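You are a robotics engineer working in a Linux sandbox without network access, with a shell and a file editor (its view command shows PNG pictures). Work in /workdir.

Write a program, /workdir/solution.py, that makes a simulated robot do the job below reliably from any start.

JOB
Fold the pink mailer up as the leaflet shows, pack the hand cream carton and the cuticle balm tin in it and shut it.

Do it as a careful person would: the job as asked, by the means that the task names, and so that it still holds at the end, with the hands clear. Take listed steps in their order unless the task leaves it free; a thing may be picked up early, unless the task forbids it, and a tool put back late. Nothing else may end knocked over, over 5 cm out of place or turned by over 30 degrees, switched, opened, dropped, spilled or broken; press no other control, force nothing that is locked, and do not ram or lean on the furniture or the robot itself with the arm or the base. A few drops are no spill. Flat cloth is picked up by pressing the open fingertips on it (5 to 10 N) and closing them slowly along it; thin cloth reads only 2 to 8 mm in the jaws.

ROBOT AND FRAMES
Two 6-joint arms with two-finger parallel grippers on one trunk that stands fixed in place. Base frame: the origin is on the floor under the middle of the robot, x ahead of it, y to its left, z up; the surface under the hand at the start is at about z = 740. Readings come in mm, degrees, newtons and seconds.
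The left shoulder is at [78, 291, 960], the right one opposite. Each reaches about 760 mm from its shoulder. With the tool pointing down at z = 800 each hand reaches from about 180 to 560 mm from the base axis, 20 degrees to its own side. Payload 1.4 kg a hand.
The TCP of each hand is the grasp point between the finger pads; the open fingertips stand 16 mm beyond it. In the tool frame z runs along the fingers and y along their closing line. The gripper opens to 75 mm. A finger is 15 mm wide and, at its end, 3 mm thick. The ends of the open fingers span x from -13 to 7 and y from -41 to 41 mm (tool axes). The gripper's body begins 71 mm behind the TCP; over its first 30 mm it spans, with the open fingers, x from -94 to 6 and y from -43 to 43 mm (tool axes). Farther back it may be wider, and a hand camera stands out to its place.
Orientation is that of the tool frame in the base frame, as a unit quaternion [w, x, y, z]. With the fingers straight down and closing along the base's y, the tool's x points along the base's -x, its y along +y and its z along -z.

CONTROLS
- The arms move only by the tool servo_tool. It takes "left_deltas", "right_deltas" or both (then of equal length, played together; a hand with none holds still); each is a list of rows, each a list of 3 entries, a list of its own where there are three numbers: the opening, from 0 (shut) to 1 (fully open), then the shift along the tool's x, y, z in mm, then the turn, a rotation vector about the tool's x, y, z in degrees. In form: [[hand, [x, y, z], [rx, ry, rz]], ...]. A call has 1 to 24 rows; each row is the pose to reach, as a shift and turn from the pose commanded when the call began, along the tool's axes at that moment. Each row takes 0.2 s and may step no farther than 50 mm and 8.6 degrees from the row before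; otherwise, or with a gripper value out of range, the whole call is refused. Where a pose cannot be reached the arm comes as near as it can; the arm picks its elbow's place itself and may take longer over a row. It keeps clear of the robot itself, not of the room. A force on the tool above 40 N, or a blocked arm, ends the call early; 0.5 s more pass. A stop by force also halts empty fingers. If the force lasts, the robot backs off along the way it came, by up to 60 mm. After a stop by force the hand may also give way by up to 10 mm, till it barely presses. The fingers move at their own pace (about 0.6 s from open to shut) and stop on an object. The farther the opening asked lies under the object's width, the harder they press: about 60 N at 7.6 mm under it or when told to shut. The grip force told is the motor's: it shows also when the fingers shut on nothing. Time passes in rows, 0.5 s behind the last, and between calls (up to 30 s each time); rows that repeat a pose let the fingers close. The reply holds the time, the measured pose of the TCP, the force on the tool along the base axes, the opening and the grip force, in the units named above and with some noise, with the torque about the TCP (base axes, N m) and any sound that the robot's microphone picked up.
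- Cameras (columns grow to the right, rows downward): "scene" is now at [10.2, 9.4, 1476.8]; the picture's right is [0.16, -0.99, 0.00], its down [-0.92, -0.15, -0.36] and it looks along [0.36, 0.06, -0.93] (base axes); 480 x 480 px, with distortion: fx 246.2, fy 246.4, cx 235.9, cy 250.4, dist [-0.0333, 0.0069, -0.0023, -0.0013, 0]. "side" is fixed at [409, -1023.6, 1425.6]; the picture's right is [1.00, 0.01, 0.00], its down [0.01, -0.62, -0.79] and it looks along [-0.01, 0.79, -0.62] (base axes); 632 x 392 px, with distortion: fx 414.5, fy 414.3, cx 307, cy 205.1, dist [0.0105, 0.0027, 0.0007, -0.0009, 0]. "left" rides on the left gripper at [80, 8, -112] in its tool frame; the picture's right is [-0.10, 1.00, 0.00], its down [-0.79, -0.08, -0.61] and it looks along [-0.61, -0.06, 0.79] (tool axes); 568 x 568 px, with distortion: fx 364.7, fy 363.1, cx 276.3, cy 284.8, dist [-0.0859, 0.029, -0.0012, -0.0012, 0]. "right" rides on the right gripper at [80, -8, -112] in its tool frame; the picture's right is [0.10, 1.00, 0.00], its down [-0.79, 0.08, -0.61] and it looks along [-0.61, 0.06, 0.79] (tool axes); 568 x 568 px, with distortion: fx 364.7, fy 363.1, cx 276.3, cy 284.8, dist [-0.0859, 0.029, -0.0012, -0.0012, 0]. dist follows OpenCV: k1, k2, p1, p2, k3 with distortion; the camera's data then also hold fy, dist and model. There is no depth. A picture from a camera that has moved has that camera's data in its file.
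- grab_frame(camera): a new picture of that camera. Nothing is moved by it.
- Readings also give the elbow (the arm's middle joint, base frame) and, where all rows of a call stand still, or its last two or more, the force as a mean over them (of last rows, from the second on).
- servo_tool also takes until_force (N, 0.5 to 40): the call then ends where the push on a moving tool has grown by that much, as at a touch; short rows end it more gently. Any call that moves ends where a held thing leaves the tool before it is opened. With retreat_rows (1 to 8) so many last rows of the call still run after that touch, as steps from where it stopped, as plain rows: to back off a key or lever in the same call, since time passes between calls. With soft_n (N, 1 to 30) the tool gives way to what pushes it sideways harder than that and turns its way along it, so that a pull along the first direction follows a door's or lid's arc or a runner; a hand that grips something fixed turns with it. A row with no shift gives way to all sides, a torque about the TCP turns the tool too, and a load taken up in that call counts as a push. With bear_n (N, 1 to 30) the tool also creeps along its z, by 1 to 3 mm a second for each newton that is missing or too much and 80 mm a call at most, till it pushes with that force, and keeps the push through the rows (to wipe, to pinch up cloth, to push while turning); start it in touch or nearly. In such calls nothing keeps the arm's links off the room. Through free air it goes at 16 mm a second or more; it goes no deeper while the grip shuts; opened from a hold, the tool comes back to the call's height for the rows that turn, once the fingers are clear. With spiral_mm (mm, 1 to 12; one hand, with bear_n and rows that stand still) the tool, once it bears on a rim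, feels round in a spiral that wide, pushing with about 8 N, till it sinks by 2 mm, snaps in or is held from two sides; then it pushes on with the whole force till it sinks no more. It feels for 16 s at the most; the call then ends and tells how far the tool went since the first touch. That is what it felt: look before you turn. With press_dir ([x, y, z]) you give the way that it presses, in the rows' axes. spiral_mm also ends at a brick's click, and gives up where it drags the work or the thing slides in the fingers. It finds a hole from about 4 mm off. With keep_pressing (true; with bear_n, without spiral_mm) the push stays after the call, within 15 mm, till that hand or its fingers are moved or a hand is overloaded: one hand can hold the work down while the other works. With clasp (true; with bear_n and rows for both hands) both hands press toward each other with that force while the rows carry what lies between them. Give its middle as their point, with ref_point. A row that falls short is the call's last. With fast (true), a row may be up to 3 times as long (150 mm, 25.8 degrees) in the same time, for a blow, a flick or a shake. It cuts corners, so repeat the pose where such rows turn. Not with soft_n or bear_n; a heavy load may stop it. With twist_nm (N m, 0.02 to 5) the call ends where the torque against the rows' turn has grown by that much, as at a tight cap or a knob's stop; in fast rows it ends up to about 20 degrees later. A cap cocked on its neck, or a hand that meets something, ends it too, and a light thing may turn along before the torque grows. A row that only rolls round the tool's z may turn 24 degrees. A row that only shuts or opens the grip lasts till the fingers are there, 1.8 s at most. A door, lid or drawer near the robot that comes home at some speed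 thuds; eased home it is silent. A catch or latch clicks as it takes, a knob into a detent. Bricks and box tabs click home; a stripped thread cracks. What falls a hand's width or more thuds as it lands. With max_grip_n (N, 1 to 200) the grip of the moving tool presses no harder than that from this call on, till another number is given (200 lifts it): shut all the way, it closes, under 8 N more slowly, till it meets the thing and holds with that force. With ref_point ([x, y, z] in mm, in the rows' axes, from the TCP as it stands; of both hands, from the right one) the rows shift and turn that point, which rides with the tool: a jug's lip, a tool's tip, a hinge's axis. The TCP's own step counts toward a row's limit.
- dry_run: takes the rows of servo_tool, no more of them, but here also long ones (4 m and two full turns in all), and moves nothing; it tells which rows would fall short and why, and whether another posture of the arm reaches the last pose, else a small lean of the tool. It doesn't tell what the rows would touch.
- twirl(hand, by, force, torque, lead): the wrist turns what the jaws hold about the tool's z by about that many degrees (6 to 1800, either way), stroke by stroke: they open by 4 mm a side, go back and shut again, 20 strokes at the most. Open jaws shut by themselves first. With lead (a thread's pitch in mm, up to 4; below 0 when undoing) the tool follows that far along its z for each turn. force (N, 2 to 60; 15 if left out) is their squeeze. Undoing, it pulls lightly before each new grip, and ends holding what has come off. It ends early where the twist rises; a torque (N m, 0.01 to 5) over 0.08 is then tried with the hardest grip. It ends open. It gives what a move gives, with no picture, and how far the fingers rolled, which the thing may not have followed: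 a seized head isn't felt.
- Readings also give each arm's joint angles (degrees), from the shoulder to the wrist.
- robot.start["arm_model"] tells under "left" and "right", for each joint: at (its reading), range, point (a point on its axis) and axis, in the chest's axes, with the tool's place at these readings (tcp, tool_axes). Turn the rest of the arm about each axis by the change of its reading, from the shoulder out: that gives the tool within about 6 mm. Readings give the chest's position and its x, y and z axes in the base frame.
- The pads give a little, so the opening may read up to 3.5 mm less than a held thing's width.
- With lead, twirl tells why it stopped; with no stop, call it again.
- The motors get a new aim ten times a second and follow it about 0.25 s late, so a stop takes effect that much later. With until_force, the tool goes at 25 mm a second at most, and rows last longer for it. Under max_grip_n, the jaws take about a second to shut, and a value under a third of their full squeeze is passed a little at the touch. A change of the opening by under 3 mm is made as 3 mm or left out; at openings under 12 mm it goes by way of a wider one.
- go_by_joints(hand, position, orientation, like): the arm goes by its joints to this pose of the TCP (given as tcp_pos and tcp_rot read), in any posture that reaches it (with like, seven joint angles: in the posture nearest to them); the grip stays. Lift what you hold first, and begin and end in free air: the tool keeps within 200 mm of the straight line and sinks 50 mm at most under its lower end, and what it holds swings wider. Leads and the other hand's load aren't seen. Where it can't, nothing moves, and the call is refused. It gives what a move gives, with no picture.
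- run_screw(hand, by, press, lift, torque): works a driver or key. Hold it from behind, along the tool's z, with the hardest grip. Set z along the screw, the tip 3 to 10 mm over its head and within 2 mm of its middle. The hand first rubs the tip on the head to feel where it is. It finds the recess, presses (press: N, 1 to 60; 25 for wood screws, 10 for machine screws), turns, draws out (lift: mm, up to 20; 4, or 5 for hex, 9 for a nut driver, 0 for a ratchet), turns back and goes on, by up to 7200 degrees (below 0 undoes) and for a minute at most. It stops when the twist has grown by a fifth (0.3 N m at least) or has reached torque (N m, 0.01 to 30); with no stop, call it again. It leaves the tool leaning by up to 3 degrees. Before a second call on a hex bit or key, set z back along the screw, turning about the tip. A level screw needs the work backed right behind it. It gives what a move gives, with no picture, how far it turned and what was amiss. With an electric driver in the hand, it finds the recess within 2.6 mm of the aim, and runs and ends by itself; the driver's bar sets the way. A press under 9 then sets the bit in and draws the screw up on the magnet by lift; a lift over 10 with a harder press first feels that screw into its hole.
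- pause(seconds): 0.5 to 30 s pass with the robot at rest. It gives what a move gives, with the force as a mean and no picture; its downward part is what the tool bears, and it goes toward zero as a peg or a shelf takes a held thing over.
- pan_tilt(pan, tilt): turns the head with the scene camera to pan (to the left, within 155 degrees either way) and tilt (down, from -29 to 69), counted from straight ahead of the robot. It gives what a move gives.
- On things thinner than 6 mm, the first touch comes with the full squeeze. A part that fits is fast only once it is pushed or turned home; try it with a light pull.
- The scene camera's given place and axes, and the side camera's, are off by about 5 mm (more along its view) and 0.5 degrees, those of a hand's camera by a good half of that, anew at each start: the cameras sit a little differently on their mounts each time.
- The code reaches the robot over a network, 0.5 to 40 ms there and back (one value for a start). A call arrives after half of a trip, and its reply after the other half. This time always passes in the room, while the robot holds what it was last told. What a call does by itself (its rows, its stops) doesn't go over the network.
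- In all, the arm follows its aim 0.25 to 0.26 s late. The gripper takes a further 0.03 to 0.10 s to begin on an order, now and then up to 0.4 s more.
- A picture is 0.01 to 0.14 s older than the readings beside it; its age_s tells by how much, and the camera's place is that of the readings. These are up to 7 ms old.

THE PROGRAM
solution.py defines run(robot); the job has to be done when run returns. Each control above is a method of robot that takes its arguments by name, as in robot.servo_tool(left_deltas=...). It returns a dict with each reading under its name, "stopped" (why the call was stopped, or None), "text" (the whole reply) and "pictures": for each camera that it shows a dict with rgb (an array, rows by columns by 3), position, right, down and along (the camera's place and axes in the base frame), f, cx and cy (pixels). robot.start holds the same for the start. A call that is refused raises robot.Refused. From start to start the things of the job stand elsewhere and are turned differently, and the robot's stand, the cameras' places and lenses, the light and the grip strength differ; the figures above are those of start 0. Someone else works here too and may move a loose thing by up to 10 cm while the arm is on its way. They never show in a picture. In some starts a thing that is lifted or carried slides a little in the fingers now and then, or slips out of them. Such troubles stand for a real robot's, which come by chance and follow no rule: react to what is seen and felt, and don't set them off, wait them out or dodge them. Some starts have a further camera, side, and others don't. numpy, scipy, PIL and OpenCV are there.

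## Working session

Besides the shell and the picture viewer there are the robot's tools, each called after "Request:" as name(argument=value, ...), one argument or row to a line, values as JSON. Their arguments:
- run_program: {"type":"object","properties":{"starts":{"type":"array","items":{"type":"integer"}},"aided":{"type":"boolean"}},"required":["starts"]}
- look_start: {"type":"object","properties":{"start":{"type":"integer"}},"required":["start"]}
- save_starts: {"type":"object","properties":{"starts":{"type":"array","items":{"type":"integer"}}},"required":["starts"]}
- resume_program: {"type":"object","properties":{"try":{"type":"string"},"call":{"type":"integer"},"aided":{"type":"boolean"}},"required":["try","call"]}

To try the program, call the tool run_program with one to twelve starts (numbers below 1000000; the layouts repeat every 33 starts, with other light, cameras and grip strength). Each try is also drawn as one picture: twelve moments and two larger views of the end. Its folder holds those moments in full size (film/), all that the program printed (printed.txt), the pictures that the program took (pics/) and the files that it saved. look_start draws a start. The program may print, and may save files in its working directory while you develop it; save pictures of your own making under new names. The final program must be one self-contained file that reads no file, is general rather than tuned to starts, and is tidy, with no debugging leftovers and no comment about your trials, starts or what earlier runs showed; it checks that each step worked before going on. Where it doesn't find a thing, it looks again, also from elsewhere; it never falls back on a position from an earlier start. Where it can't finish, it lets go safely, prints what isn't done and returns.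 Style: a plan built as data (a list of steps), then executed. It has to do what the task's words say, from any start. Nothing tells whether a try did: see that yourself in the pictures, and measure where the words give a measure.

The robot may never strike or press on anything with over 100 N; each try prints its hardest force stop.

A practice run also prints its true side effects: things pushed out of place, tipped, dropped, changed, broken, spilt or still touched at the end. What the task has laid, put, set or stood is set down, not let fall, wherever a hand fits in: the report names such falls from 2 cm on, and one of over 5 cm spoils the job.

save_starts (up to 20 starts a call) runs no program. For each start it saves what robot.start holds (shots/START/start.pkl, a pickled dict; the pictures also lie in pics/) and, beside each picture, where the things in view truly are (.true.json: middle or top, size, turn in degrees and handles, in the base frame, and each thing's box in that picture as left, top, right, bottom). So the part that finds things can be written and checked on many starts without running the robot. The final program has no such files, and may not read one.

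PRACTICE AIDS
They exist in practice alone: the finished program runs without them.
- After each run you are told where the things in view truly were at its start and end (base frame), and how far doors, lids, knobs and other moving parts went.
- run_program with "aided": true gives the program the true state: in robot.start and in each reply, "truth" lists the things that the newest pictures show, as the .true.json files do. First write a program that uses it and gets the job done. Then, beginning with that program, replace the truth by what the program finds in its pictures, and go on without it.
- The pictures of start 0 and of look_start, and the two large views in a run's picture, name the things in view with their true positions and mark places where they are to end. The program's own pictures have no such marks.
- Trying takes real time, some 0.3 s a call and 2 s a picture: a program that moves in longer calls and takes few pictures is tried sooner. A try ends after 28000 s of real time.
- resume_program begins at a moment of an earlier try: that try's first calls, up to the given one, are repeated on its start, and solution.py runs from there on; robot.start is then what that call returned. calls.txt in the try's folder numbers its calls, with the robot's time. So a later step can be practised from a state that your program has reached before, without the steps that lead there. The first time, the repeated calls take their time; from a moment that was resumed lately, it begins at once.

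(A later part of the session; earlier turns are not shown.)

```bash
cd /workdir && cat src/f_things.py src/g_eyes.py src/y_plan.py
```

```text
# ===================================================================================================== bench and things

Thing = namedtuple('Thing', 'name outline height width mark u')      # u is where it goes in the box
CARTON = Thing('hand cream carton', tuple(mirrored([(45, -18), (45, 18)])), 20, 36, 'teal', -33)
TIN = Thing('cuticle balm tin', tuple((24.5 * cos(a), 24.5 * sin(a)) for a in range(0, 360, 15)), 18, 49, 'gold', 25)


def search_thing(view, bench, thing, pose, radius, floor=0):
    """The pose within `radius` at which the view shows the thing best, and how well (1 at best)."""
    mark = getattr(view, thing.mark)
    evidence = np.float32(np.where(view.lit, 2 * np.maximum(view.pale, mark) - 1, mark - (view.pink > .3)))
    top, at = TABLE + floor + thing.height, view.place[0]
    for radius, cell, turns in ((radius, 3, range(0, 180, 10)), (9, 1, range(-9, 10))):
        half, margin = int(radius / cell), int(85 / cell)
        x, y = (np.indices((2 * (half + margin) + 1,) * 2) - half - margin) * cell + pose[:2, None, None]
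        points = np.stack([x, y, np.full(x.shape, top)], -1)
        pixels, places = view.project(points), points[margin:-margin, margin:-margin]
        on_bench = bench.room(places) + bench.room(places + [40, 0, 0]) > 0      # the robot may hide the near edge
        seen, marked, found = sample(evidence, pixels, 0), sample(mark, pixels, 0), []
        for yaw in pose[2] + np.array(turns if thing is CARTON else [0]):
            corners = thing.outline @ turn(UP, yaw)[:2, :2].T
            foot = corners + (at[:2] - pose[:2] - corners) * thing.height / (at[2] - TABLE - floor)
            hull = cv2.convexHull(np.int32((np.r_[corners, foot][:, ::-1] / cell + margin) * 16))
            inside = cv2.fillConvexPoly(np.zeros((2 * margin + 1,) * 2, np.uint8), hull, 255, cv2.LINE_AA, 4) / 255
            ring = cv2.dilate(inside, cv2.getStructuringElement(cv2.MORPH_ELLIPSE, (18 // cell + 1,) * 2)) - inside
            shape = cv2.matchTemplate(seen, np.float32(inside / inside.sum() - ring / ring.sum()) / 2, cv2.TM_CCORR)
            colour = cv2.matchTemplate(marked, np.float32(inside / inside.sum()), cv2.TM_CCORR)
            _, score, _, (column, row) = cv2.minMaxLoc(shape * np.clip(colour / .04, 0, 1) * on_bench)
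            found.append((score, np.r_[pose[:2] + cell * np.array([row - half, column - half]), yaw]))
        score, pose = max(found, key=lambda f: f[0])
    return pose, score


def search_bench(view, bench, thing):
    return search_thing(view, bench, thing, np.r_[450, 0, 0], 650)


def read_map(chart, points, outside):
    return sample(chart, to_cells(points).reshape(-1, *np.shape(points)[-2:-1] or [1], 2), outside).squeeze()


class Bench:
    """The bench top as the scene camera shows it: where it ends and where something else stands on it."""

    def __init__(self, view, state):
        card = view.from_above(view.card) > .5
        wood = view.from_above(view.wood) > .5
        _, parts = cv2.connectedComponents(cv2.morphologyEx(np.uint8(wood | card), cv2.MORPH_OPEN, np.ones((5, 5))))
        bare = parts == np.bincount(parts[outline_map(view, state) > 0], minlength=2)[1:].argmax() + 1
        wood = cv2.morphologyEx(np.uint8(bare & wood), cv2.MORPH_OPEN, np.ones((5, 5)))
        top = cv2.fillConvexPoly(np.zeros(MAP_SIZE, np.uint8), cv2.convexHull(cv2.findNonZero(wood)), 1)
        free = cv2.morphologyEx(np.uint8(bare | (top == 0)), cv2.MORPH_CLOSE, np.ones((23, 23))) & top
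        taken = cv2.morphologyEx(top & ~free, cv2.MORPH_OPEN, np.ones((13, 13)))
        self.room_map = CELL * cv2.distanceTransform(free, cv2.DIST_L2, 5)
        self.gap_map = CELL * cv2.distanceTransform(1 - taken, cv2.DIST_L2, 5)
        self.edge = MAP_CORNER[0] + CELL * top[:, int(to_cells([0, 0])[0])].argmax()

    def room(self, points):
        """How far these points lie inside the bare part of the top."""
        return read_map(self.room_map, points, 0)

    def gap(self, points):
        """How far these points lie from whatever else stands on the top."""
        return read_map(self.gap_map, points, 999)


# ============================================================================================================== looking

PARKED = {hand: np.array([290, -SIDE[hand] * 520, 975.0]) for hand in HANDS}
MIDDLE = (0, 78, 0)                                 # of the flat blank


def calibration_poses(arm, blank, count):
    """Postures as unlike each other as can be, from which the hand's camera sees the flat blank well."""
    random, found = np.random.default_rng(0), []
    for roll, side, lean, far, *target in random.uniform([-105, -50, -15, 210, -70, 10], [105, 50, 45, 300, 70, 130],
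                                                         (40 * count, 6)):
        target = blank.point(*target, 0)
        out = arm.outward(target)
        tool = turn(out, side) @ arm.radial(target, lean) @ turn(UP, roll)
        sight = tool @ [-.61, 0, .79]
        tip = target - far * sight - tool @ [80, 0, -128]
        if sight[2] < -.55 and (tip + HAND_HULL @ tool.T)[:, 2].min() > TABLE + 70 and clear_of_plate(tip, tool, 25):
            q = arm.solve(tip, tool)
            if q is not None and q[2] > 45 and q[3] < 84 and abs(q[5]) < 112:
                found.append((q, tip, tool))
    joints, chosen = np.array([q for q, _, _ in found]) * [3, 2, 2, 1, 1, .5], [0]
    while len(chosen) < min(count, len(found)):
        chosen.append(int(np.linalg.norm(joints[:, None] - joints[chosen], axis=2).min(1).argmax()))
    return [found[k][1:] for k in sorted(chosen, key=lambda k: found[k][0][5])]


class Job:
    """Takes the pictures, and keeps what they have shown: the bench, the mailer's state and the things' poses."""

    def __init__(self, robot):
        self.bot, self.tries = Bot(robot), Counter()
        self.state = self.seen = self.scene_place = self.bench = self.lead = self.depth = None
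        self.things, self.packed, self.lid_home = {}, set(), False
        self.moved, self.fixed = set(), set()

    @property
    def box(self):
        return frame_at(self.state)

    def angle(self, name):
        return self.state[SLOT[name]]

    def expect(self, angles):
        """Note where creases should come to rest; the next look seeks them over their whole range."""
        self.state = changed(self.state, angles)
        self.moved |= set(angles)

    def fix(self, angles):
        """Note creases that are held at these angles from now on."""
        self.state, self.seen = changed(self.state, angles), changed(self.seen, angles)
        self.fixed |= set(angles)

    def picture(self, camera):
        return self.bot.call('grab_frame', camera=camera)['pictures'][camera]

    def mount(self, hand, picture):
        (tcp, tool), (at, look) = read_pose(self.bot.readings, hand), read_camera(picture)
        return (at - tcp) @ tool, tool.T @ look

    def view(self, camera):
        picture = self.picture(camera)
        if camera == 'scene':
            return View(picture, self.scene_place or read_camera(picture), SCENE_SLACK)
        place = self.bot.arm[camera].camera(*self.bot.posture(camera), self.mount(camera, picture))[0]
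        return View(picture, place, HAND_SLACK)

    def park(self, hands=HANDS):
        """Take the hands out to the sides, where they hide nothing from the scene camera."""
        self.bot.move({hand: [self.bot.via(hand, PARKED[hand], self.bot.arm[hand].radial(PARKED[hand], 10), 75)]
                       for hand in hands}, step=45)

    def find_blank(self):
        view = self.view('scene')
        flat, _ = search_mailer(view, np.r_[420, 0, 0, np.zeros(len(CREASES))], range(0, 360, 6))
        fit = fit_mailer(flat, np.r_[10, 10, 4, np.zeros(len(CREASES))], [view])
        if fit.share < .6:
            raise Trouble('the flat blank is not in sight')
        return fit.state, view

    def sight_blank(self, hand, state, reach):
        """Where the hand's camera is, as the flat blank tells it."""
        picture, blank = self.picture(hand), frame_at(state)
        posture, mount = self.bot.posture(hand), self.mount(hand, picture)
        view = View(picture, self.bot.arm[hand].camera(*posture, mount)[0], np.full(6, reach / 3))
        fit = fit_mailer(state, np.zeros(len(state)), [view], np.geomspace(reach, 3, 6))
        at, look = fit.places[0]
        if fit.share > .6 and fit.matched > 40:
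            return Sighting(hand, posture, mount, (blank.local(at), blank.axes.T @ look), fit.information)

    def calibrate(self):
        """Learn where the hands and the cameras truly are, from many views of the flat blank."""
        self.scene_place = None
        self.bot.call('pan_tilt', pan=0, tilt=66)
        self.park()
        first, _ = self.find_blank()
        state, sightings = first.copy(), []
        for hand in HANDS:
            self.bot.arm[hand].cal = CAL_MEAN.copy()
            for k, (tip, tool) in enumerate(calibration_poses(self.bot.arm[hand], frame_at(first), 14)):
                with suppress(Trouble):
                    self.bot.move({hand: [Way(tip, tool, free=True)]}, step=45)
                seen = self.sight_blank(hand, state, 40 if k < 4 else 20)
                if seen:
                    sightings.append(seen)
                    state[:3] = calibrate_arms(self.bot.arm, sightings, first[:3])
            self.park([hand])
        last, view = self.find_blank()
        if length(last[:2] - first[:2]) > 2.5 or abs(wrap(last[2] - first[2])) > 1:
            raise Trouble('the blank has been moved')
        if min(sum(seen.hand == hand for seen in sightings) for hand in HANDS) < 8:
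            raise Trouble('too few views show the blank')
        view.slack = np.r_[6, 6, 8, 3, 3, 3]
        view.place = self.scene_place = fit_mailer(state, np.zeros(len(state)), [view]).places[0]
        self.state, self.seen, self.bench = state, state.copy(), Bench(view, state)
        self.depth = max(390, self.bench.edge + 100)
        self.lead = 'left' if 80 < state[2] % 360 < 260 else 'right'
        for thing in (CARTON, TIN):
            pose, score = search_bench(view, self.bench, thing)
            if score > .45:
                self.things[thing.name] = pose

    def lookout(self, hand):
        """Where a hand's camera sees the whole mailer, aslant from its own side."""
        corners = np.vstack(panel_corners(self.state))[:, :2]
        centre = np.r_[(corners.min(0) + corners.max(0)) / 2, TABLE]
        tip = np.array([np.clip(centre[0] - 75, 270, 420), centre[1] - SIDE[hand] * 225, TABLE + 200])
        out = unit((tip - centre) * [1, 1, 0])
        return self.bot.via(hand, tip, tool_axes(-out * sin(28) - UP * cos(28), out), 75)

    def fitted(self, state, views, shift=6):
        slack = np.r_[shift, shift, shift / 3, [0 if name in self.fixed else 10 if name in self.moved else 3
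                                                 for name in CREASES]]
        fit = fit_mailer(state, slack, views)
        return fit._replace(state=np.r_[fit.state[:3], np.maximum(fit.state[3:], 0)])

    def look(self):
        """Bring the mailer's state up to date from both hands' cameras and the scene camera."""
        self.bot.move({hand: [self.lookout(hand)] for hand in HANDS}, step=40, grip=200)
        views = [self.view(camera) for camera in (*HANDS, 'scene')]
        self.bot.restart()
        self.interpret(views)

    def look_again(self):
        """Seek the mailer all over the bench, with every folded crease in doubt, and look from where it is found."""
        self.park()
        self.state = search_mailer(self.view('scene'), self.state, range(-180, 180, 6))[0]
        self.moved |= {name for name in CREASES if self.angle(name) > 5}
        self.look()

    def best_fit(self, guess, views):
        sought = search_mailer(views[-1], guess, range(-30, 31, 6))[0]
        fit = max((self.fitted(state, views) for state in (guess, sought)), key=lambda fit: fit.matched)
        state = fit.state
        for name in (name for name in CREASES if name in self.moved - self.fixed):
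            state = changed(state, {name: search_crease(state, views, name, np.arange(0, 121, 5))})
        return max(fit, self.fitted(state, views), key=lambda fit: fit.matched)

    def interpret(self, views):
        """Begin from the state that is expected; if that fits badly, from the one seen last, or from halfway."""
        fits = []
        for part in (0, 1, .5):
            if not any(fit.share > .75 for fit in fits):
                fits.append(self.best_fit(self.state + part * (self.seen - self.state), views))
        fit = max(fits, key=lambda fit: fit.matched * fit.share)
        if fit.share < .55:
            raise Trouble('the mailer is not seen as expected')
        self.state, self.seen, self.moved = fit.state, fit.state.copy(), set()

    def refine(self, hand):
        """Check from close by that the mailer lies where it was seen, and take its pose from there."""
        view = self.view(hand)
        view.slack = 2.5 * HAND_SLACK
        fit = fit_mailer(self.state, np.r_[2.5, 2.5, .8, np.where(self.state[3:] > 5, 5, .5)], [view])
        if fit.share < .45:
            raise Trouble('the mailer is not where it was seen')
        self.state, view.place = np.r_[fit.state[:3], self.state[3:]], fit.places[0]
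        return view


# ================================================================================================================= plan

# A step is tried till it is done, at most `tries` times; before each try, the steps that it needs are seen to.
Step = namedtuple('Step', 'name action argument done tries needs', defaults=((),))
LIFTED, EAR_IN, PACK_TILT = 23, 70, 35


def at_least(least):
    return lambda job: all(job.angle(name) >= angle for name, angle in least.items())


def walls_upright(job):
    """Whether the long walls stand square, or nearly so once they have been pushed."""
    return min(job.angle('front'), job.angle('back')) > 84 - 8 * job.tries['set the walls upright']


def lies_sideways(job):
    return off_pose(job, sideways_pose(job)) < 1


def faces_robot(job):
    """Whether the box is in its place for the sides and the lid; once those are begun, it may be twice as far off."""
    return off_pose(job, facing_pose(job)) < (2 if job.angle('left inner') > 8 else 1)


def build_plan():
    things = (CARTON, TIN)
    aside = tuple(f'put the {thing.name} aside' for thing in things)
    sideways, facing = (*aside, 'lay the blank sideways'), (*aside, 'turn the box to face the robot')
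    return [
        Step('find the blank and calibrate', Job.calibrate, (), lambda job: job.bench is not None, 3),
        *(Step(f'put the {thing.name} aside', put_aside, (thing,), partial(ready, thing=thing), 12)
          for thing in things),
        Step('lay the blank sideways', drag_blank, (), lies_sideways, 10, aside),
        Step('lift the front wall', lift_front, (), at_least({'front': LIFTED}), 6, sideways),
        Step('lift the tuck flap', lift_tuck, (), at_least({'tuck': LIFTED}), 6, aside),
        Step('raise the back wall', raise_back, (), at_least({'back': 33}), 4, aside),
        Step('fold the front and the back wall up', fold_walls, (), at_least({'front': 72, 'back': 72}), 4, aside),
        Step('turn the box to face the robot', carry_box, (), faces_robot, 10, aside),
        *(Step(f'lift the {hand} side', lift_side, (hand,), at_least({f'{hand} inner': LIFTED}), 6, facing)
          for hand in HANDS),
        *(Step(f'fold the {hand} ears in', fold_ears, (hand,),
               at_least({f'{hand} front ear': EAR_IN, f'{hand} back ear': EAR_IN}), 4, facing) for hand in HANDS),
        Step('set the walls upright', nudge_walls, ('left',), walls_upright, 3, facing),
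        *(Step(f'raise the {hand} side', raise_side, (hand,), at_least({f'{hand} outer': 35}), 4, facing)
          for hand in HANDS),
        *(Step(f'roll the {hand} side in', roll_side, (hand,), partial(side_locked, hand=hand), 4,
               (*facing, f'fold the {hand} ears in', f'raise the {hand} side')) for hand in HANDS),
        *(Step(f'pack the {thing.name}', pack, (thing,), partial(packed, thing=thing), 6, facing) for thing in things),
        *(Step(f'fold the {hand} wing', fold_wing, (hand,), at_least({f'{hand} wing': 86}), 4, facing)
          for hand in HANDS),
        Step('fold the tuck flap', fold_tuck, ('left',), at_least({'tuck': 56}), 4, facing),
        Step('bend the lid forwards', bend_lid, ('left',), at_least({'lid': 28}), 5, facing),
        Step('shut the lid', shut_lid, ('left',), shut, 4, (*facing, 'fold the tuck flap', 'bend the lid forwards')),
    ]


PLAN = build_plan()


def back_off(job):
    """Let go and draw the hands back out of the work."""
    bot = job.bot
    if bot.carrying and bot.opening(bot.carrying.hand) > 15:
        with suppress(Trouble):
            put_back(bot)
    bot.carrying = None
    for hand in sorted(HANDS, key=lambda hand: -bot.tip(hand)[0][2]):
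        tip, tool = bot.tip(hand)
        width = min(75, bot.opening(hand) + 20) if bot.opening(hand) > 1.5 or tip[2] > TABLE + 90 else 0
        ways = [Way(tip, tool, width, NO_PUSH, 3), Way(tip - 50 * tool[:, 2]),
                bot.via(hand, tip - 50 * tool[:, 2] + 80 * UP, tool)]
        for way in ways if tip[2] < TABLE + 185 or bot.opening(hand) < 70 else []:
            with suppress(Trouble):
                bot.move({hand: [way]}, step=20)


def attempt(job, step):
    job.tries[step.name] += 1
    try:
        step.action(job, *step.argument)
    except Trouble as trouble:
        print(f'{step.name}: {trouble}')
        back_off(job)
    if job.bench is not None:
        try:
            job.look()
        except Trouble as trouble:
            print(f'after "{step.name}": {trouble}')
            back_off(job)
            job.look_again()


def achieve(job, step):
    while not step.done(job):
        if job.tries[step.name] >= step.tries:
            raise Trouble(f'could not {step.name}')
        for need in (other for other in PLAN if other.name in step.needs):
            achieve(job, need)
        attempt(job, step)


def run(robot):
    job, undone = Job(robot), list(PLAN)
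    try:
        while undone:
            achieve(job, undone[0])
            undone.pop(0)
    except Exception as trouble:
        print(f'Stopped: {trouble}. Not done: {"; ".join(step.name for step in undone)}.')
        back_off(job)
    with suppress(Trouble):
        job.park()
```

```bash
cd /workdir && cat src/c_motion.py src/k_lid.py
```

```text
# =============================================================================================================== motion

# A waypoint of the fingertips. What is left out stays as it is. push is the force (and torque) that the hand is to
# exert there, rows the least number of rows to take, and free makes the arm go there by its joints.
Way = namedtuple('Way', 'tip tool width push rows free', defaults=(None, None, None, None, 1, False))
NO_PUSH = np.zeros(3)


class Bot:
    """Moves the fingertips along waypoints, making up for the joints' softness and friction."""

    def __init__(self, robot):
        self.robot, self.readings = robot, dict(robot.start)
        self.arm = {hand: Arm(robot.start, hand) for hand in HANDS}
        self.width = {hand: min(75, self.opening(hand)) for hand in HANDS}
        self.sent, self.sent_q, self.aim, self.aim_q, self.loaded_q, self.push, self.sense = ({} for _ in range(7))
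        self.clicks, self.carrying = 0, None
        for hand in HANDS:
            self.sent[hand], self.sent_q[hand] = read_pose(self.readings, hand), self.joints(hand)
            self.take_over(hand)

    def take_over(self, hand):
        """Plan on from where the hand is."""
        self.aim_q[hand] = self.loaded_q[hand] = self.joints(hand)
        self.aim[hand], self.push[hand], self.sense[hand] = self.tip(hand), np.zeros(6), np.zeros(6)

    def rebase(self, hand):
        """Command the pose where the hand is. Rows count from the commanded pose, which a stop leaves unknown."""
        self.sent[hand], self.sent_q[hand] = read_pose(self.readings, hand), self.joints(hand)
        with suppress(Trouble):
            self.call('go_by_joints', hand=hand, position=self.readings[hand + '_tcp_pos'],
                      orientation=self.readings[hand + '_tcp_rot'], like=self.readings[hand + '_joint angles'])

    def restart(self, hands=HANDS):
        for hand in hands:
            self.rebase(hand)
            self.take_over(hand)

    def call(self, control, **arguments):
        try:
            reply = getattr(self.robot, control)(**arguments)
        except self.robot.Refused as refusal:
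            raise Trouble(f'{control} was refused: {refusal}')
        self.readings.update(reply)
        self.clicks += reply['text'].count('click')
        return reply

    def wait(self, seconds):
        self.call('pause', seconds=seconds)

    def opening(self, hand):
        return self.readings[hand + '_gripper_width']

    def joints(self, hand):
        """The joint angles, made finer than their readings by the TCP's pose."""
        rough = np.array(self.readings[hand + '_joint angles'])[JOINTS]
        return self.arm[hand].inverse(*read_pose(self.readings, hand), rough, margin=-5)[0]

    def posture(self, hand):
        q = self.joints(hand)
        return q, np.clip((self.sent_q[hand] - q)[0] / .15, -1, 1)

    def tip(self, hand):
        p, tool = self.arm[hand].true_chain(*self.posture(hand))[:2]
        return p + tool @ TIP, tool

    def via(self, hand, tip, tool, width=None):
        """A waypoint in free air, where the tool may lean as the wrist needs, and keep farther off the shoulder."""
        arm = self.arm[hand]
        for shift in range(0, 70 if arm.reach(tip) < 280 else 1, 10):
            moved = tip + shift * arm.outward(tip)
            leaned = arm.eased(moved, tool)
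            if arm.solve(moved - 5 * arm.outward(tip), leaned) is not None:
                break
        return Way(moved, leaned, width, NO_PUSH, free=True)

    def move(self, paths, step=30, grip=None):
        """Follow a list of waypoints with each hand named, side by side, in rows of at most `step` mm."""
        saved = [dict(d) for d in (self.aim, self.aim_q, self.loaded_q, self.push, self.sense, self.width)]
        rows = {hand: [] for hand in paths}
        try:
            for k in range(max(map(len, paths.values()))):
                ways = {hand: self.completed(hand, path[k] if k < len(path) else Way()) for hand, path in paths.items()}
                count = max(self.rows_needed(hand, way, step) for hand, way in ways.items())
                for hand, way in ways.items():
                    rows[hand] += self.rows_to(hand, way, count)
        except Trouble:
            self.aim, self.aim_q, self.loaded_q, self.push, self.sense, self.width = saved
            raise
        self.send(rows, **({} if grip is None else {'max_grip_n': grip}))

    def completed(self, hand, way):
        now = (*self.aim[hand], self.width[hand], self.push[hand])
        tip, tool, width, push = (old if new is None else new for old, new in zip(now, way))
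        return way._replace(tip=tip, tool=tool, width=width, push=np.r_[push, np.zeros(6 - len(push))])

    def landing(self, hand, way):
        """Whether the fingertips come down close to the table, so that they have to slow down."""
        return way.tip[2] < min(TABLE + 15, self.aim[hand][0][2] - 8)

    def rows_needed(self, hand, way, step):
        tip, tool = self.aim[hand]
        motion = max(length(way.tip - tip) / step, angle_between(tool, way.tool) / min(6, step / 3))
        motion = 1 + 2 * motion if self.landing(hand, way) else motion
        return max(way.rows, int(np.ceil(motion + length((way.push - self.push[hand])[:3]) / 5 - 1e-6)))

    def rows_to(self, hand, way, count):
        arm, rows = self.arm[hand], []
        (tip, tool), first, width, push = self.aim[hand], self.aim_q[hand], self.width[hand], self.push[hand]
        last = arm.solve(way.tip, way.tool) if way.free else first
        for t in 1 - np.linspace(1, 0, count + 1)[1:] ** (2 if self.landing(hand, way) else 1):
            aim = tip + (way.tip - tip) * t, tool @ from_rotvec(t * to_rotvec(tool.T @ way.tool))
            q = arm.between(first, last, t) if way.free and last is not None else arm.solve(*aim, self.aim_q[hand])
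            if q is None or last is None:
                raise Trouble(f'the {hand} hand cannot reach {way.tip.round()}')
            self.width[hand], self.push[hand] = width + (way.width - width) * t, push + (way.push - push) * t
            loaded = q + arm.give(q, self.push[hand])
            self.sense[hand] = np.clip(self.sense[hand] + (loaded - self.loaded_q[hand]) / .25, -1, 1)
            self.aim[hand], self.aim_q[hand], self.loaded_q[hand] = aim, q, loaded
            rows.append((arm.clip(loaded + BIAS + TRAIL * self.sense[hand]), self.width[hand]))
        return rows

    def within_limits(self, rows):
        """The rows, split where they step farther than servo_tool allows."""
        out, last = {hand: [] for hand in rows}, dict(self.sent_q)
        for row in zip(*rows.values()):
            ends = [(self.arm[hand].pose(last[hand]), self.arm[hand].pose(q)) for hand, (q, _) in zip(rows, row)]
            parts = 1 + int(max(max(length(a[0] - b[0]) / 46, angle_between(a[1], b[1]) / 8) for a, b in ends))
            for hand, (q, width) in zip(rows, row):
                out[hand] += [(last[hand] + (q - last[hand]) * k / parts, width) for k in range(1, parts + 1)]
                last[hand] = q
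        return out

    def deltas(self, hand, rows):
        """The rows as servo_tool takes them."""
        (tcp, tool), deltas = self.sent[hand], []
        for q, width in rows:
            self.sent[hand], self.sent_q[hand] = self.arm[hand].pose(q), q
            deltas.append([float(np.clip(width / 75, 0, 1)), ((self.sent[hand][0] - tcp) @ tool).tolist(),
                           np.degrees(to_rotvec(tool.T @ self.sent[hand][1])).tolist()])
        return deltas

    def send(self, rows, stops=3, **options):
        """Send rows of (joint angles, opening). A few stops that are part of the work do not end the move: those
        where a grip eases off a flap, and those where a hand that is to bear on something gets no farther."""
        while any(rows.values()):
            rows = self.within_limits(rows)
            deltas = {hand + '_deltas': self.deltas(hand, rows[hand][:24]) for hand in rows}
            reply, done = self.call('servo_tool', **deltas, **options), min(24, *map(len, rows.values()))
            stop = reply['stopped'] or ''
            eased = 'left the tool' in stop
            bearing_on = 'blocked' in stop and any(hand in stop and self.push[hand].any() for hand in HANDS)
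            if stop and (self.carrying or not stops or not (eased or bearing_on)):
                self.restart()
                raise Trouble(stop)
            for hand, short in re.findall(r'(left|right) hand out of reach.*?: rows? ([\d, -]+)', reply['text']):
                if hand in rows and str(done) in re.findall(r'\d+', short):
                    self.restart([hand])
                    raise Trouble(f'the {hand} hand fell short of its pose')
            if stop:
                done, stops = min([done, *map(int, re.findall(r'in row (\d+)', reply['text']))]) - eased, stops - 1
            rows = {hand: hand_rows[done:] for hand, hand_rows in rows.items()}
            if stop:
                self.resume([hand for hand in HANDS if not rows.get(hand) and self.push[hand].any()], stops)

    def resume(self, holding, stops):
        """After a stop, which slackens both hands, make those that hold the box bear down again, a little less."""
        rows = {hand: [(q, self.width[hand]) for q in np.linspace(self.joints(hand), self.sent_q[hand], 8)[1:-1]]
                for hand in holding}
        for hand in HANDS:
            self.rebase(hand)
        self.send(rows, stops)

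    def settle(self, hand):
        """Nudge the joints that friction has left short of their aim."""
        for _ in range(4):
            if length(self.tip(hand)[0] - self.aim[hand][0]) < 1.2:
                return
            q, lag = self.posture(hand)
            error, pull = self.aim_q[hand] - q, self.sent_q[hand] - q - BIAS
            error[0] += lag * self.arm[hand].cal[12]
            lead = np.where(error * pull > 0, np.maximum(np.abs(pull), .7 * FRICTION), .8 * FRICTION) * np.sign(error)
            off = np.abs(error) > [.08, .1, .12, .2, .2, .4]
            self.sense[hand] = np.where(off, np.sign(error), self.sense[hand])
            self.send({hand: [(np.where(off, q + error + lead + BIAS, self.sent_q[hand]), self.width[hand])]})


# ============================================================================================================== the lid

TUCKED = 70                 # the lid rests farther down than this only with its tuck flap behind the front wall


def hold_ridge(job, hand, back, v=-12):
    """Pin the box down by a side wall, outside the lid's way: one fingertip on its ridge and the other beside it."""
    bot, k, tool = job.bot, SIDE[hand], job.box.tool([-.6 * SIDE[hand], back, -1], [0, -1, 0])
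    bot.move({hand: [bot.via(hand, job.box.point(k * 125, -40, 120), tool)]})
    job.refine(hand)
    out = job.box.vector(k, 0, 0)
    tip = job.box.point(k * 89, v, 67) - 6 * tool[:, 0] + 4 * across(tool, out)
    bot.move({hand: [Way(tip + 18 * UP, tool, 8, rows=5)]})
    bot.settle(hand)
    bot.move({hand: [Way(tip, rows=3), Way(push=-18 * UP - 1.5 * out)]})


def fold_wing(job, hand):
    """Break a wing's crease in a pinch, which spares the lid's; then push it well past square and hold it there."""
    bot, name = job.bot, f'{hand} wing'
    hold_ridge(job, OTHER[hand], .65)
    wing = Swing(job, hand, name, (SIDE[hand] * 82, TUCK - LID + 50), WING_LEAN)

    def pinch(angle, radius, width, rows=1):
        tip, out = wing.hinge + radius * wing.ray(angle) + (4 + max(0, radius - 25) * .6) * UP, wing.ray(max(angle, 12))
        return Way(tip, bot.arm[hand].eased(tip, tool_axes(-out - UP, out)), width, rows=rows)

    first = job.angle(name)
    job.expect({name: 95})
    if first < 20:
        bot.move({hand: [pinch(12, 110, 45)._replace(free=True), pinch(5, 70, 45), pinch(0, 22, 45),
                         pinch(5, 22, 0, 4)]}, grip=25)
        bot.move({hand: [pinch(angle, 22, 0) for angle in (25, 45, 62)] + [Way(rows=3)]}, step=20)
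        bot.move({hand: [Way(width=50, rows=3), pinch(45, 90, 50)]})
    bot.move({hand: [wing.behind(20, 100)._replace(free=True), wing.behind(-5, 75), wing.behind(0, 46)]})
    bot.move({hand: wing.round(42, 160)}, step=20)
    bot.wait(8)
    bot.move({hand: wing.back(42, 160) + [wing.behind(45, 100), job.lookout(hand)]}, step=20)
    bot.move({OTHER[hand]: let_up(bot, OTHER[hand], 70)})


def on_tuck(job, lid, tuck, u, along, off=0):
    """A point `off` outside the tuck flap's middle plane, `along` from its crease; and the flap's inward normal."""
    flap = panel_frames(changed(job.state, {'lid': lid, 'tuck': tuck}))['tuck']
    return flap.point(u, TUCK + along, CARD / 2 - off), flap.vector(0, 0, 1)


def over_lid(job, hand, back, side):
    """The tool with its jaws fore and aft, leaning back towards the robot and out to the hand's side."""
    k = SIDE[hand]
    return job.box.tool([-k * sin(side), cos(side) * sin(back), -cos(side) * cos(back)], [k, 0, 0])


def fold_tuck(job, hand):
    """Bend the tuck flap forwards in a pinch, then push it past square with the outer finger and hold it there."""
    bot, u, lid, first = job.bot, SIDE[hand] * 10, job.angle('lid'), job.angle('tuck')
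    hold_ridge(job, OTHER[hand], .3)

    def pinch(angle, along, width, rows=1):
        tool = over_lid(job, hand, lid + angle, np.interp(lid + angle, [16, 60], [40, 25]))
        return Way(on_tuck(job, lid, angle, u, along)[0], tool, width, rows=rows)

    def bear(lid, angle, back, side, width, moments):
        """The outer fingertip on the flap, with these moments (N mm) about the lid's crease and the flap's."""
        tip, *turned = (on_tuck(job, lid + a, angle + b, u, 36, 2)[0] for a, b in ((0, 0), (1, 0), (0, 1)))
        tool, push = over_lid(job, hand, back, side), np.linalg.lstsq(np.degrees(turned - tip), moments, rcond=1e-3)[0]
        return Way(tip - across(tool, job.box.vector(0, cos(back), sin(back))) * (width / 2 + 1.5), tool, width, push)

    start = pinch(first + 10, 100, 60)
    bot.move({hand: [bot.via(hand, start.tip + job.box.vector(9 * u, -80, -10), start.tool, 60), start,
                     pinch(first + 5, 70, 60), pinch(first, 32, 60), pinch(first, 32, 0, 5)]}, grip=25)
    job.expect({'tuck': 68, 'lid': lid})
    bot.move({hand: [pinch(angle, 32, 0) for angle in np.linspace(first, 80, 5)[1:]] + [Way(rows=10)]}, step=20)
    bot.move({hand: [bear(lid, 84, 78, 25, 12, (100, 150)), bear(lid, 90, 72, 22, 24, (100, 180))]}, step=10)
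    bot.move({hand: [bear(lid + 2, 100, 60, 15, 36, (100, 200)), bear(lid + 5, 113, 50, 15, 36, (120, 240))]}, step=15)
    bot.wait(5)
    tip = bot.aim[hand][0]
    bot.move({hand: [Way(tip + job.box.vector(0, -5, 25), push=NO_PUSH), Way(tip + job.box.vector(0, -30, 50)),
                     Way(tip + job.box.vector(3 * u, -30, 100)), job.lookout(hand)]})
    bot.move({OTHER[hand]: let_up(bot, OTHER[hand], 70)})


def bend_lid(job, hand):
    """Draw the lid forwards from behind, and hold it there till its crease has set."""
    bot, k, first = job.bot, SIDE[hand], job.angle('lid')
    hold_ridge(job, OTHER[hand], .3, 10)

    def behind(angle, moment=0, off=2, up=0):
        at, inward = on_tuck(job, angle, 0, -k * 25, -24, off + max(0, 16 - angle) * .4)
        tool = bot.arm[hand].eased(at + up * UP, job.box.tool([-.5 * k, .25, -1], [0, -1, 0]))
        return Way(at - 6 * tool[:, 0] + up * UP, tool, 0, inward * moment / (LID - 24))

    above = behind(first, off=12, up=60)
    bot.move({hand: [bot.via(hand, above.tip + job.box.vector(k * 90, -70, 0), above.tool, 0),
                     bot.via(hand, above.tip, above.tool), behind(first, off=9)]})
    job.expect({'lid': 40})
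    bot.move({hand: [behind(angle, 200) for angle in np.linspace(first + 5, 68, 6)]}, step=12)
    bot.wait(6)
    bot.move({hand: [behind(55), behind(40, off=5), behind(35, off=10, up=40), job.lookout(hand)]}, step=20)
    bot.move({OTHER[hand]: let_up(bot, OTHER[hand], 70)})


def shut_lid(job, hand):
    """Draw the lid down with the back finger while the front finger steers the tuck flap in, and press it home."""
    bot, k, lid, tuck = job.bot, SIDE[hand], job.angle('lid'), job.angle('tuck')
    hold_ridge(job, OTHER[hand], .3, 10)

    def hook(angle, back, moment=0, width=60, off=2, up=0):
        """The back finger on the lid, just behind the tuck flap's crease."""
        apex, inward = on_tuck(job, angle, 0, -k * 20, 0, off)
        slope = max(angle, back)
        finger = apex + job.box.vector(0, 21 * sin(slope), up - 21 * cos(slope))
        tip = finger - width / 2 * job.box.vector(0, cos(back), sin(back))
        return Way(tip, over_lid(job, hand, back, 25), width, inward * moment / (LID - 21))

    def vee(angle, flap, along, lid_moment, flap_moment):
        """The back finger on the lid and the front finger on the tuck flap."""
        top, down = on_tuck(job, angle, 0, -k * 20, -22, 2)
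        face, inward = on_tuck(job, angle, flap, -k * 20, along, 2)
        u, on_face = job.box.vector(1, 0, 0), flap_moment / along
        on_top = max(0, lid_moment - on_face * (along + LID * cos(flap))) / (LID - 22)
        tool = tool_axes(np.cross(unit(top - face), u) * cos(15) - k * u * sin(15), k * u)
        return Way((top + face) / 2, tool, length(top - face), on_top * down + on_face * inward)

    above = hook(lid, 15, off=10, up=55)
    bot.move({hand: [bot.via(hand, above.tip + job.box.vector(k * 90, -70, 0), above.tool, 60),
                     bot.via(hand, above.tip, above.tool), hook(lid, 8, off=10, up=8)]})
    bot.settle(hand)
    job.expect({'lid': 90, 'tuck': 90})
    if lid < TUCKED:
        bot.move({hand: [hook(max(lid, 45), 4, 100), hook(54, 0, 120, 58)]}, step=15)
        bot.move({hand: [vee(53, tuck + 12, 38, 120, 110), vee(53, 98, 35, 120, 160), vee(53, 112, 33, 120, 190),
                         Way(rows=3), vee(62, 112, 32, 170, 190), vee(69, 110, 30, 220, 190), Way(rows=2),
                         vee(72, 100, 20, 230, 100), hook(74, 16, 230, 36), hook(74, 12, 230)]}, step=15)
    bot.move({hand: [hook(max(lid, 82), 14, 300), hook(91, 16, 800)]}, step=15)
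    bot.wait(8)
    short = bot.tip(hand)[0][2] - bot.aim[hand][0][2]
    bot.move({hand: [hook(90, 16), hook(90, 16, up=70)]})
    bot.move({OTHER[hand]: let_up(bot, OTHER[hand], 70)})
    bot.wait(5)
    job.lid_home = short < 6


def shut(job):
    """Whether the lid was felt to go home, and is seen to have stayed there."""
    return job.lid_home and job.angle('lid') > 81
```

```bash
cd /workdir && cat src/h_blank.py | head -125; sed -n 1,75p src/i_tray.py; cat runs/087_start51/printed.txt; cat runs/087_start48/printed.txt
```

```text
# ======================================================================================================= the flat blank

DRAG_SPOTS = mirrored([(116, -88), (116, 88), (125, 0), (190, 0), (106, 183)]) + [(0, 255)]


def press(point, tool, force):
    """Waypoints that set the shut fingertips gently on a point and bear down on it."""
    return [Way(point + 27 * UP, tool, 0), Way(point + 9 * UP, rows=5), Way(point, rows=4), Way(push=-force * UP)]


def let_up(bot, hand, by):
    tip, tool = bot.aim[hand]
    return [Way(push=NO_PUSH), Way(tip - tool[:, 2] * by)]


def rise(bot, hand, by):
    """Waypoints that stop pushing where the fingertips have got to, and lift them."""
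    tip = np.r_[bot.tip(hand)[0][:2], bot.aim[hand][0][2]]
    return [Way(tip, push=NO_PUSH), Way(tip + by * UP)]


def across(tool, towards):
    """The fingers' closing line, in the sense that points along `towards`."""
    return tool[:, 1] * np.sign(tool[:, 1] @ towards)


class Crease(Frame):
    """Axes under a crease: along it towards the robot, out into its flap, and up."""

    def __init__(self, box, at, out):
        out = box.vector(*out, 0)
        along = np.cross(out, UP)
        super().__init__(box.point(*at, 0), np.c_[-np.sign(along[0]) * along, out, UP])

    def leaning(self, lean, back):
        """The tool, leaning out over the flap and back towards the robot."""
        return tool_axes(-self.vector(sin(back), sin(lean) * cos(back), cos(lean) * cos(back)), self.axes[:, 0])

    def ray(self, angle):
        return self.vector(0, cos(angle), sin(angle))

    def under(self, angle, radius, push=0, tool=None):
        """The fingertips against the flap's outer face when it stands at that angle."""
        inward = self.ray(angle + 90)
        return Way(self.point(0, 0, CARD / 2) + radius * self.ray(angle) - 4 * inward, tool, 0, push * inward)


def sideways_pose(job):
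    """The blank before the robot with its front wall towards the lead hand, as the long walls are folded."""
    k = SIDE[job.lead]
    return np.array([job.depth, -k * 65, job.state[2] + wrap(90 - 90 * k - job.state[2])])


def off_pose(job, goal):
    error = goal - job.state[:3]
    return max(abs(error[0]) / 22, abs(error[1]) / 35, abs(error[2]) / 7)


def drag_path(now, goal, turning):
    """Frames of the blank as its middle goes straight to its goal, and a little beyond as the fingertips slip."""
    first, last = frame_at(now).point(*MIDDLE), frame_at(goal).point(*MIDDLE)
    turns = [turn(UP, now[2] + (goal[2] - now[2]) * t * turning) for t in np.linspace(0, 1.15, 21)]
    middles = np.linspace(first, first + 1.15 * (last - first), 21)
    return [Frame(middle - axes @ MIDDLE, axes) for middle, axes in zip(middles, turns)]


def plan_drag(job, goal):
    """The spots for the two fingertips that take the blank farthest along its path, and that part of the path."""
    arms, outline = job.bot.arm, np.c_[RIM[::4, :2], np.zeros(len(RIM[::4]))]
    for turning in (1, .5, 0):
        path = drag_path(job.state[:3], goal, turning)
        gaps = [job.bench.gap(frame.origin + outline @ frame.axes.T).min() for frame in path]
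        if min(gaps) >= min(gaps[0] - 3, 15) or length(path[0].point(*MIDDLE) - path[-1].point(*MIDDLE)) < 25:
            break
    tracks = {spot: np.array([frame.point(*spot, CARD) for frame in path]) for spot in DRAG_SPOTS}
    usable, wrists, plans = {}, {}, []
    for (spot, track), hand in product(tracks.items(), HANDS):
        tools = np.array([arms[hand].radial(p) for p in track])
        reached = [230 < arms[hand].reach(p) < 570 and p[0] > 235 and clear_of_plate(p, tool, 8)
                   for p, tool in zip(track, tools)]
        usable[spot, hand] = (job.bench.room(track) > 15) & reached
        wrists[spot, hand] = track + tools @ WRIST
    for left, right in product(DRAG_SPOTS, repeat=2):
        fine = (usable[left, 'left'] & usable[right, 'right'] & (tracks[left][:, 1] - tracks[right][:, 1] > 120)
                & (np.linalg.norm(wrists[left, 'left'] - wrists[right, 'right'], axis=1) > 175))
        count = int(np.cumprod(fine).sum())
        if count > 2 and length(np.subtract(left, right)) > 200:
            strain = max(abs(arms[hand].reach(p) - 350) for hand, spot in zip(HANDS, (left, right))
                         for p in tracks[spot][:count])
            plans.append((count - strain / 150, left, right, count))
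    if not plans:
        raise Trouble('the hands cannot take the blank along')
    _, left, right, count = max(plans)
    return {'left': tracks[left][:count], 'right': tracks[right][:count]}, path[count - 1]


def drag_blank(job, force=7):
    """Slide and turn the blank under two fingertips."""
    bot = job.bot
    tracks, end = plan_drag(job, sideways_pose(job))
    tools = {hand: bot.arm[hand].radial(tracks[hand][0]) for hand in HANDS}
    bot.move({hand: [bot.via(hand, tracks[hand][0] + 70 * UP, tools[hand])] for hand in HANDS})
    job.refine(min(HANDS, key=lambda hand: bot.arm[hand].reach(tracks[hand][0])))
    paths = {hand: press(tracks[hand][0], tools[hand], force) for hand in HANDS}
    for hand, track in tracks.items():
        track = track[np.linspace(0, len(track) - 1, 2 + len(track) // 3).round().astype(int)]
        pushes = [force * (.6 * step / (length(step) + 2) - UP) for step in np.diff(track, axis=0)]
        paths[hand] += [Way(push=pushes[0])] + [Way(p, bot.arm[hand].radial(p), push=push)
                                                for p, push in zip(track[1:], pushes)]
    bot.move(paths, step=15)
    moved = np.r_[end.origin[:2] - job.state[:2], wrap(bearing(end.axes[:, 0]) - job.state[2])]
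    job.state[:3] += moved / 1.15
    bot.move({hand: rise(bot, hand, 50) for hand in HANDS})


def lift_flap(job, hand, name, at, span, back=0, again=41):
    """Raise a flat flap: one finger stands behind its crease, the other grips its edge, and the hand rolls.
    A flap that is already a little raised is rolled by `again` and held, with the jaws kept from shutting on it."""
    bot, out = job.bot, PANELS[name].outward
    crease = Crease(job.box, at, out)
    tool = crease.leaning(2, back)
    bot.move({hand: [bot.via(hand, crease.point(0, 30, 120), tool, 75), Way(crease.point(0, 30, 50), tool)]})
    job.refine(hand)


# ============================================================================================================= the tray

# How the tool leans out to the side, and swings towards the front, as an ear or a wing goes round: angle, lean, swing.
EAR_LEAN = {'front': [(0, 40, 55), (50, 45, 40), (100, 55, 20), (160, 55, 15)],
            'back': [(0, 58, 0), (50, 55, 10), (100, 45, 35), (160, 35, 60)]}
WING_LEAN = [(0, 50, 14), (50, 50, 18), (100, 48, 32), (160, 46, 48)]


def facing_pose(job):
    """The box before the robot with its front wall towards it."""
    return np.array([job.depth + 30, 0, job.state[2] + wrap(270 - job.state[2])])


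def plan_carry(job, goal):
    """The hand, and its poses on the front wall, that take the box farthest towards the goal."""
    now, wall, plans = job.state[:3], job.angle('front'), []
    for hand, k, u in product(HANDS, (1, -1), (-45, 45)):
        arm, q, ways = job.bot.arm[hand], None, []
        for t in np.linspace(0, 1, 13):
            box = frame_at(now + (goal - now) * t)
            tip = box.point(u, -WALL - 44 * cos(wall), 2 + 44 * sin(wall))
            tool = box.tool([0, cos(wall), -sin(wall)], [k, 0, 0])
            q = arm.solve(tip, tool, q)
            if q is None or abs(q[5]) > 110 or q[3] > 84 or arm.outward(tip) @ box.vector(0, 1, 0) < -.2:
                break
            ways.append(Way(tip, tool))
        plans.append((len(ways) - (abs(q[5]) / 200 if len(ways) == 13 else 0), hand, ways))
    _, hand, ways = max(plans, key=lambda plan: plan[0])
    if len(ways) < 2:
        raise Trouble('no hand can take the front wall along')
    return hand, ways


def carry_box(job):
    """Slide and turn the box by its front wall."""
    bot, goal = job.bot, facing_pose(job)
    hand, ways = plan_carry(job, goal)
    job.park([OTHER[hand]])
    tip, tool = ways[0][:2]
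    bot.move({hand: [bot.via(hand, tip - 100 * tool[:, 2] - job.box.vector(0, 40, 0), tool, 45),
                     bot.via(hand, tip - 60 * tool[:, 2], tool), Way(tip - 30 * tool[:, 2], tool), ways[0],
                     Way(width=0, rows=4)]}, grip=25)
    job.state[:3] += (goal - job.state[:3]) * (len(ways) - 1) / 12
    bot.move({hand: ways[1:]}, step=15)
    tip, tool = ways[-1][:2]
    bot.move({hand: [Way(width=45, rows=2), Way(tip - 45 * tool[:, 2]),
                     bot.via(hand, tip - 100 * tool[:, 2] - job.box.vector(0, 40, 0), tool)]})


def lift_side(job, hand):
    lift_flap(job, hand, f'{hand} inner', (SIDE[hand] * RIDGE, -5), 60, back=24, again=34)


def slanting(box, k, lean, swing):
    """The tool leaning out to side k, swung towards the front."""
    pointing = [-k * sin(lean) * cos(swing), sin(lean) * sin(swing), -cos(lean)]
    return box.tool(pointing, [-k * sin(swing), -cos(swing), 0])


def hold_floor(job, hand):
    """Pin the box down by its floor, leaning away from the other hand and from the lid."""
    bot, k, tool = job.bot, SIDE[hand], job.box.tool([-.58 * SIDE[hand], .6, -1], [0, -1, 0])
    bot.move({hand: [bot.via(hand, job.box.point(k * 35, -45, 110), tool)]})
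    job.refine(hand)
    bot.move({hand: [Way(job.box.point(k * 12, -25, 80), tool, 0, rows=3), Way(job.box.point(-k * 6, -4, 50)),
                     Way(job.box.point(-k * 9, 0, 28), rows=2)]})
    bot.settle(hand)
    bot.move({hand: press(job.box.point(-k * 9, 0, CARD + 2), tool, 12)[1:]})


def let_go(job, hand):
    box, k = job.box, SIDE[hand]
    job.bot.move({hand: rise(job.bot, hand, 35) + [Way(box.point(k * 12, -25, 80)), Way(box.point(k * 60, -70, 130))]})
turn the box to face the robot: no hand can take the front wall along
turn the box to face the robot: no hand can take the front wall along
turn the box to face the robot: no hand can take the front wall along
turn the box to face the robot: no hand can take the front wall along
turn the box to face the robot: no hand can take the front wall along
Stopped: could not turn the box to face the robot. Not done: shut the lid.
lay the blank sideways: the mailer is not where it was seen
lay the blank sideways: the mailer is not where it was seen
lay the blank sideways: the mailer is not where it was seen
lay the blank sideways: the mailer is not where it was seen
lay the blank sideways: the mailer is not where it was seen
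lay the blank sideways: the mailer is not where it was seen
lay the blank sideways: the mailer is not where it was seen
lay the blank sideways: the mailer is not where it was seen
lay the blank sideways: the mailer is not where it was seen
Stopped: could not lay the blank sideways. Not done: lay the blank sideways; lift the front wall; lift the tuck flap; raise the back wall; fold the front and the back wall up; turn the box to face the robot; lift the left side; lift the right side; fold the left ears in; fold the right ears in; set the walls upright; raise the left side; raise the right side; roll the left side in; roll the right side in; pack the hand cream carton; pack the cuticle balm tin; fold the left wing; fold the right wing; fold the tuck flap; bend the lid forwards; shut the lid.
```

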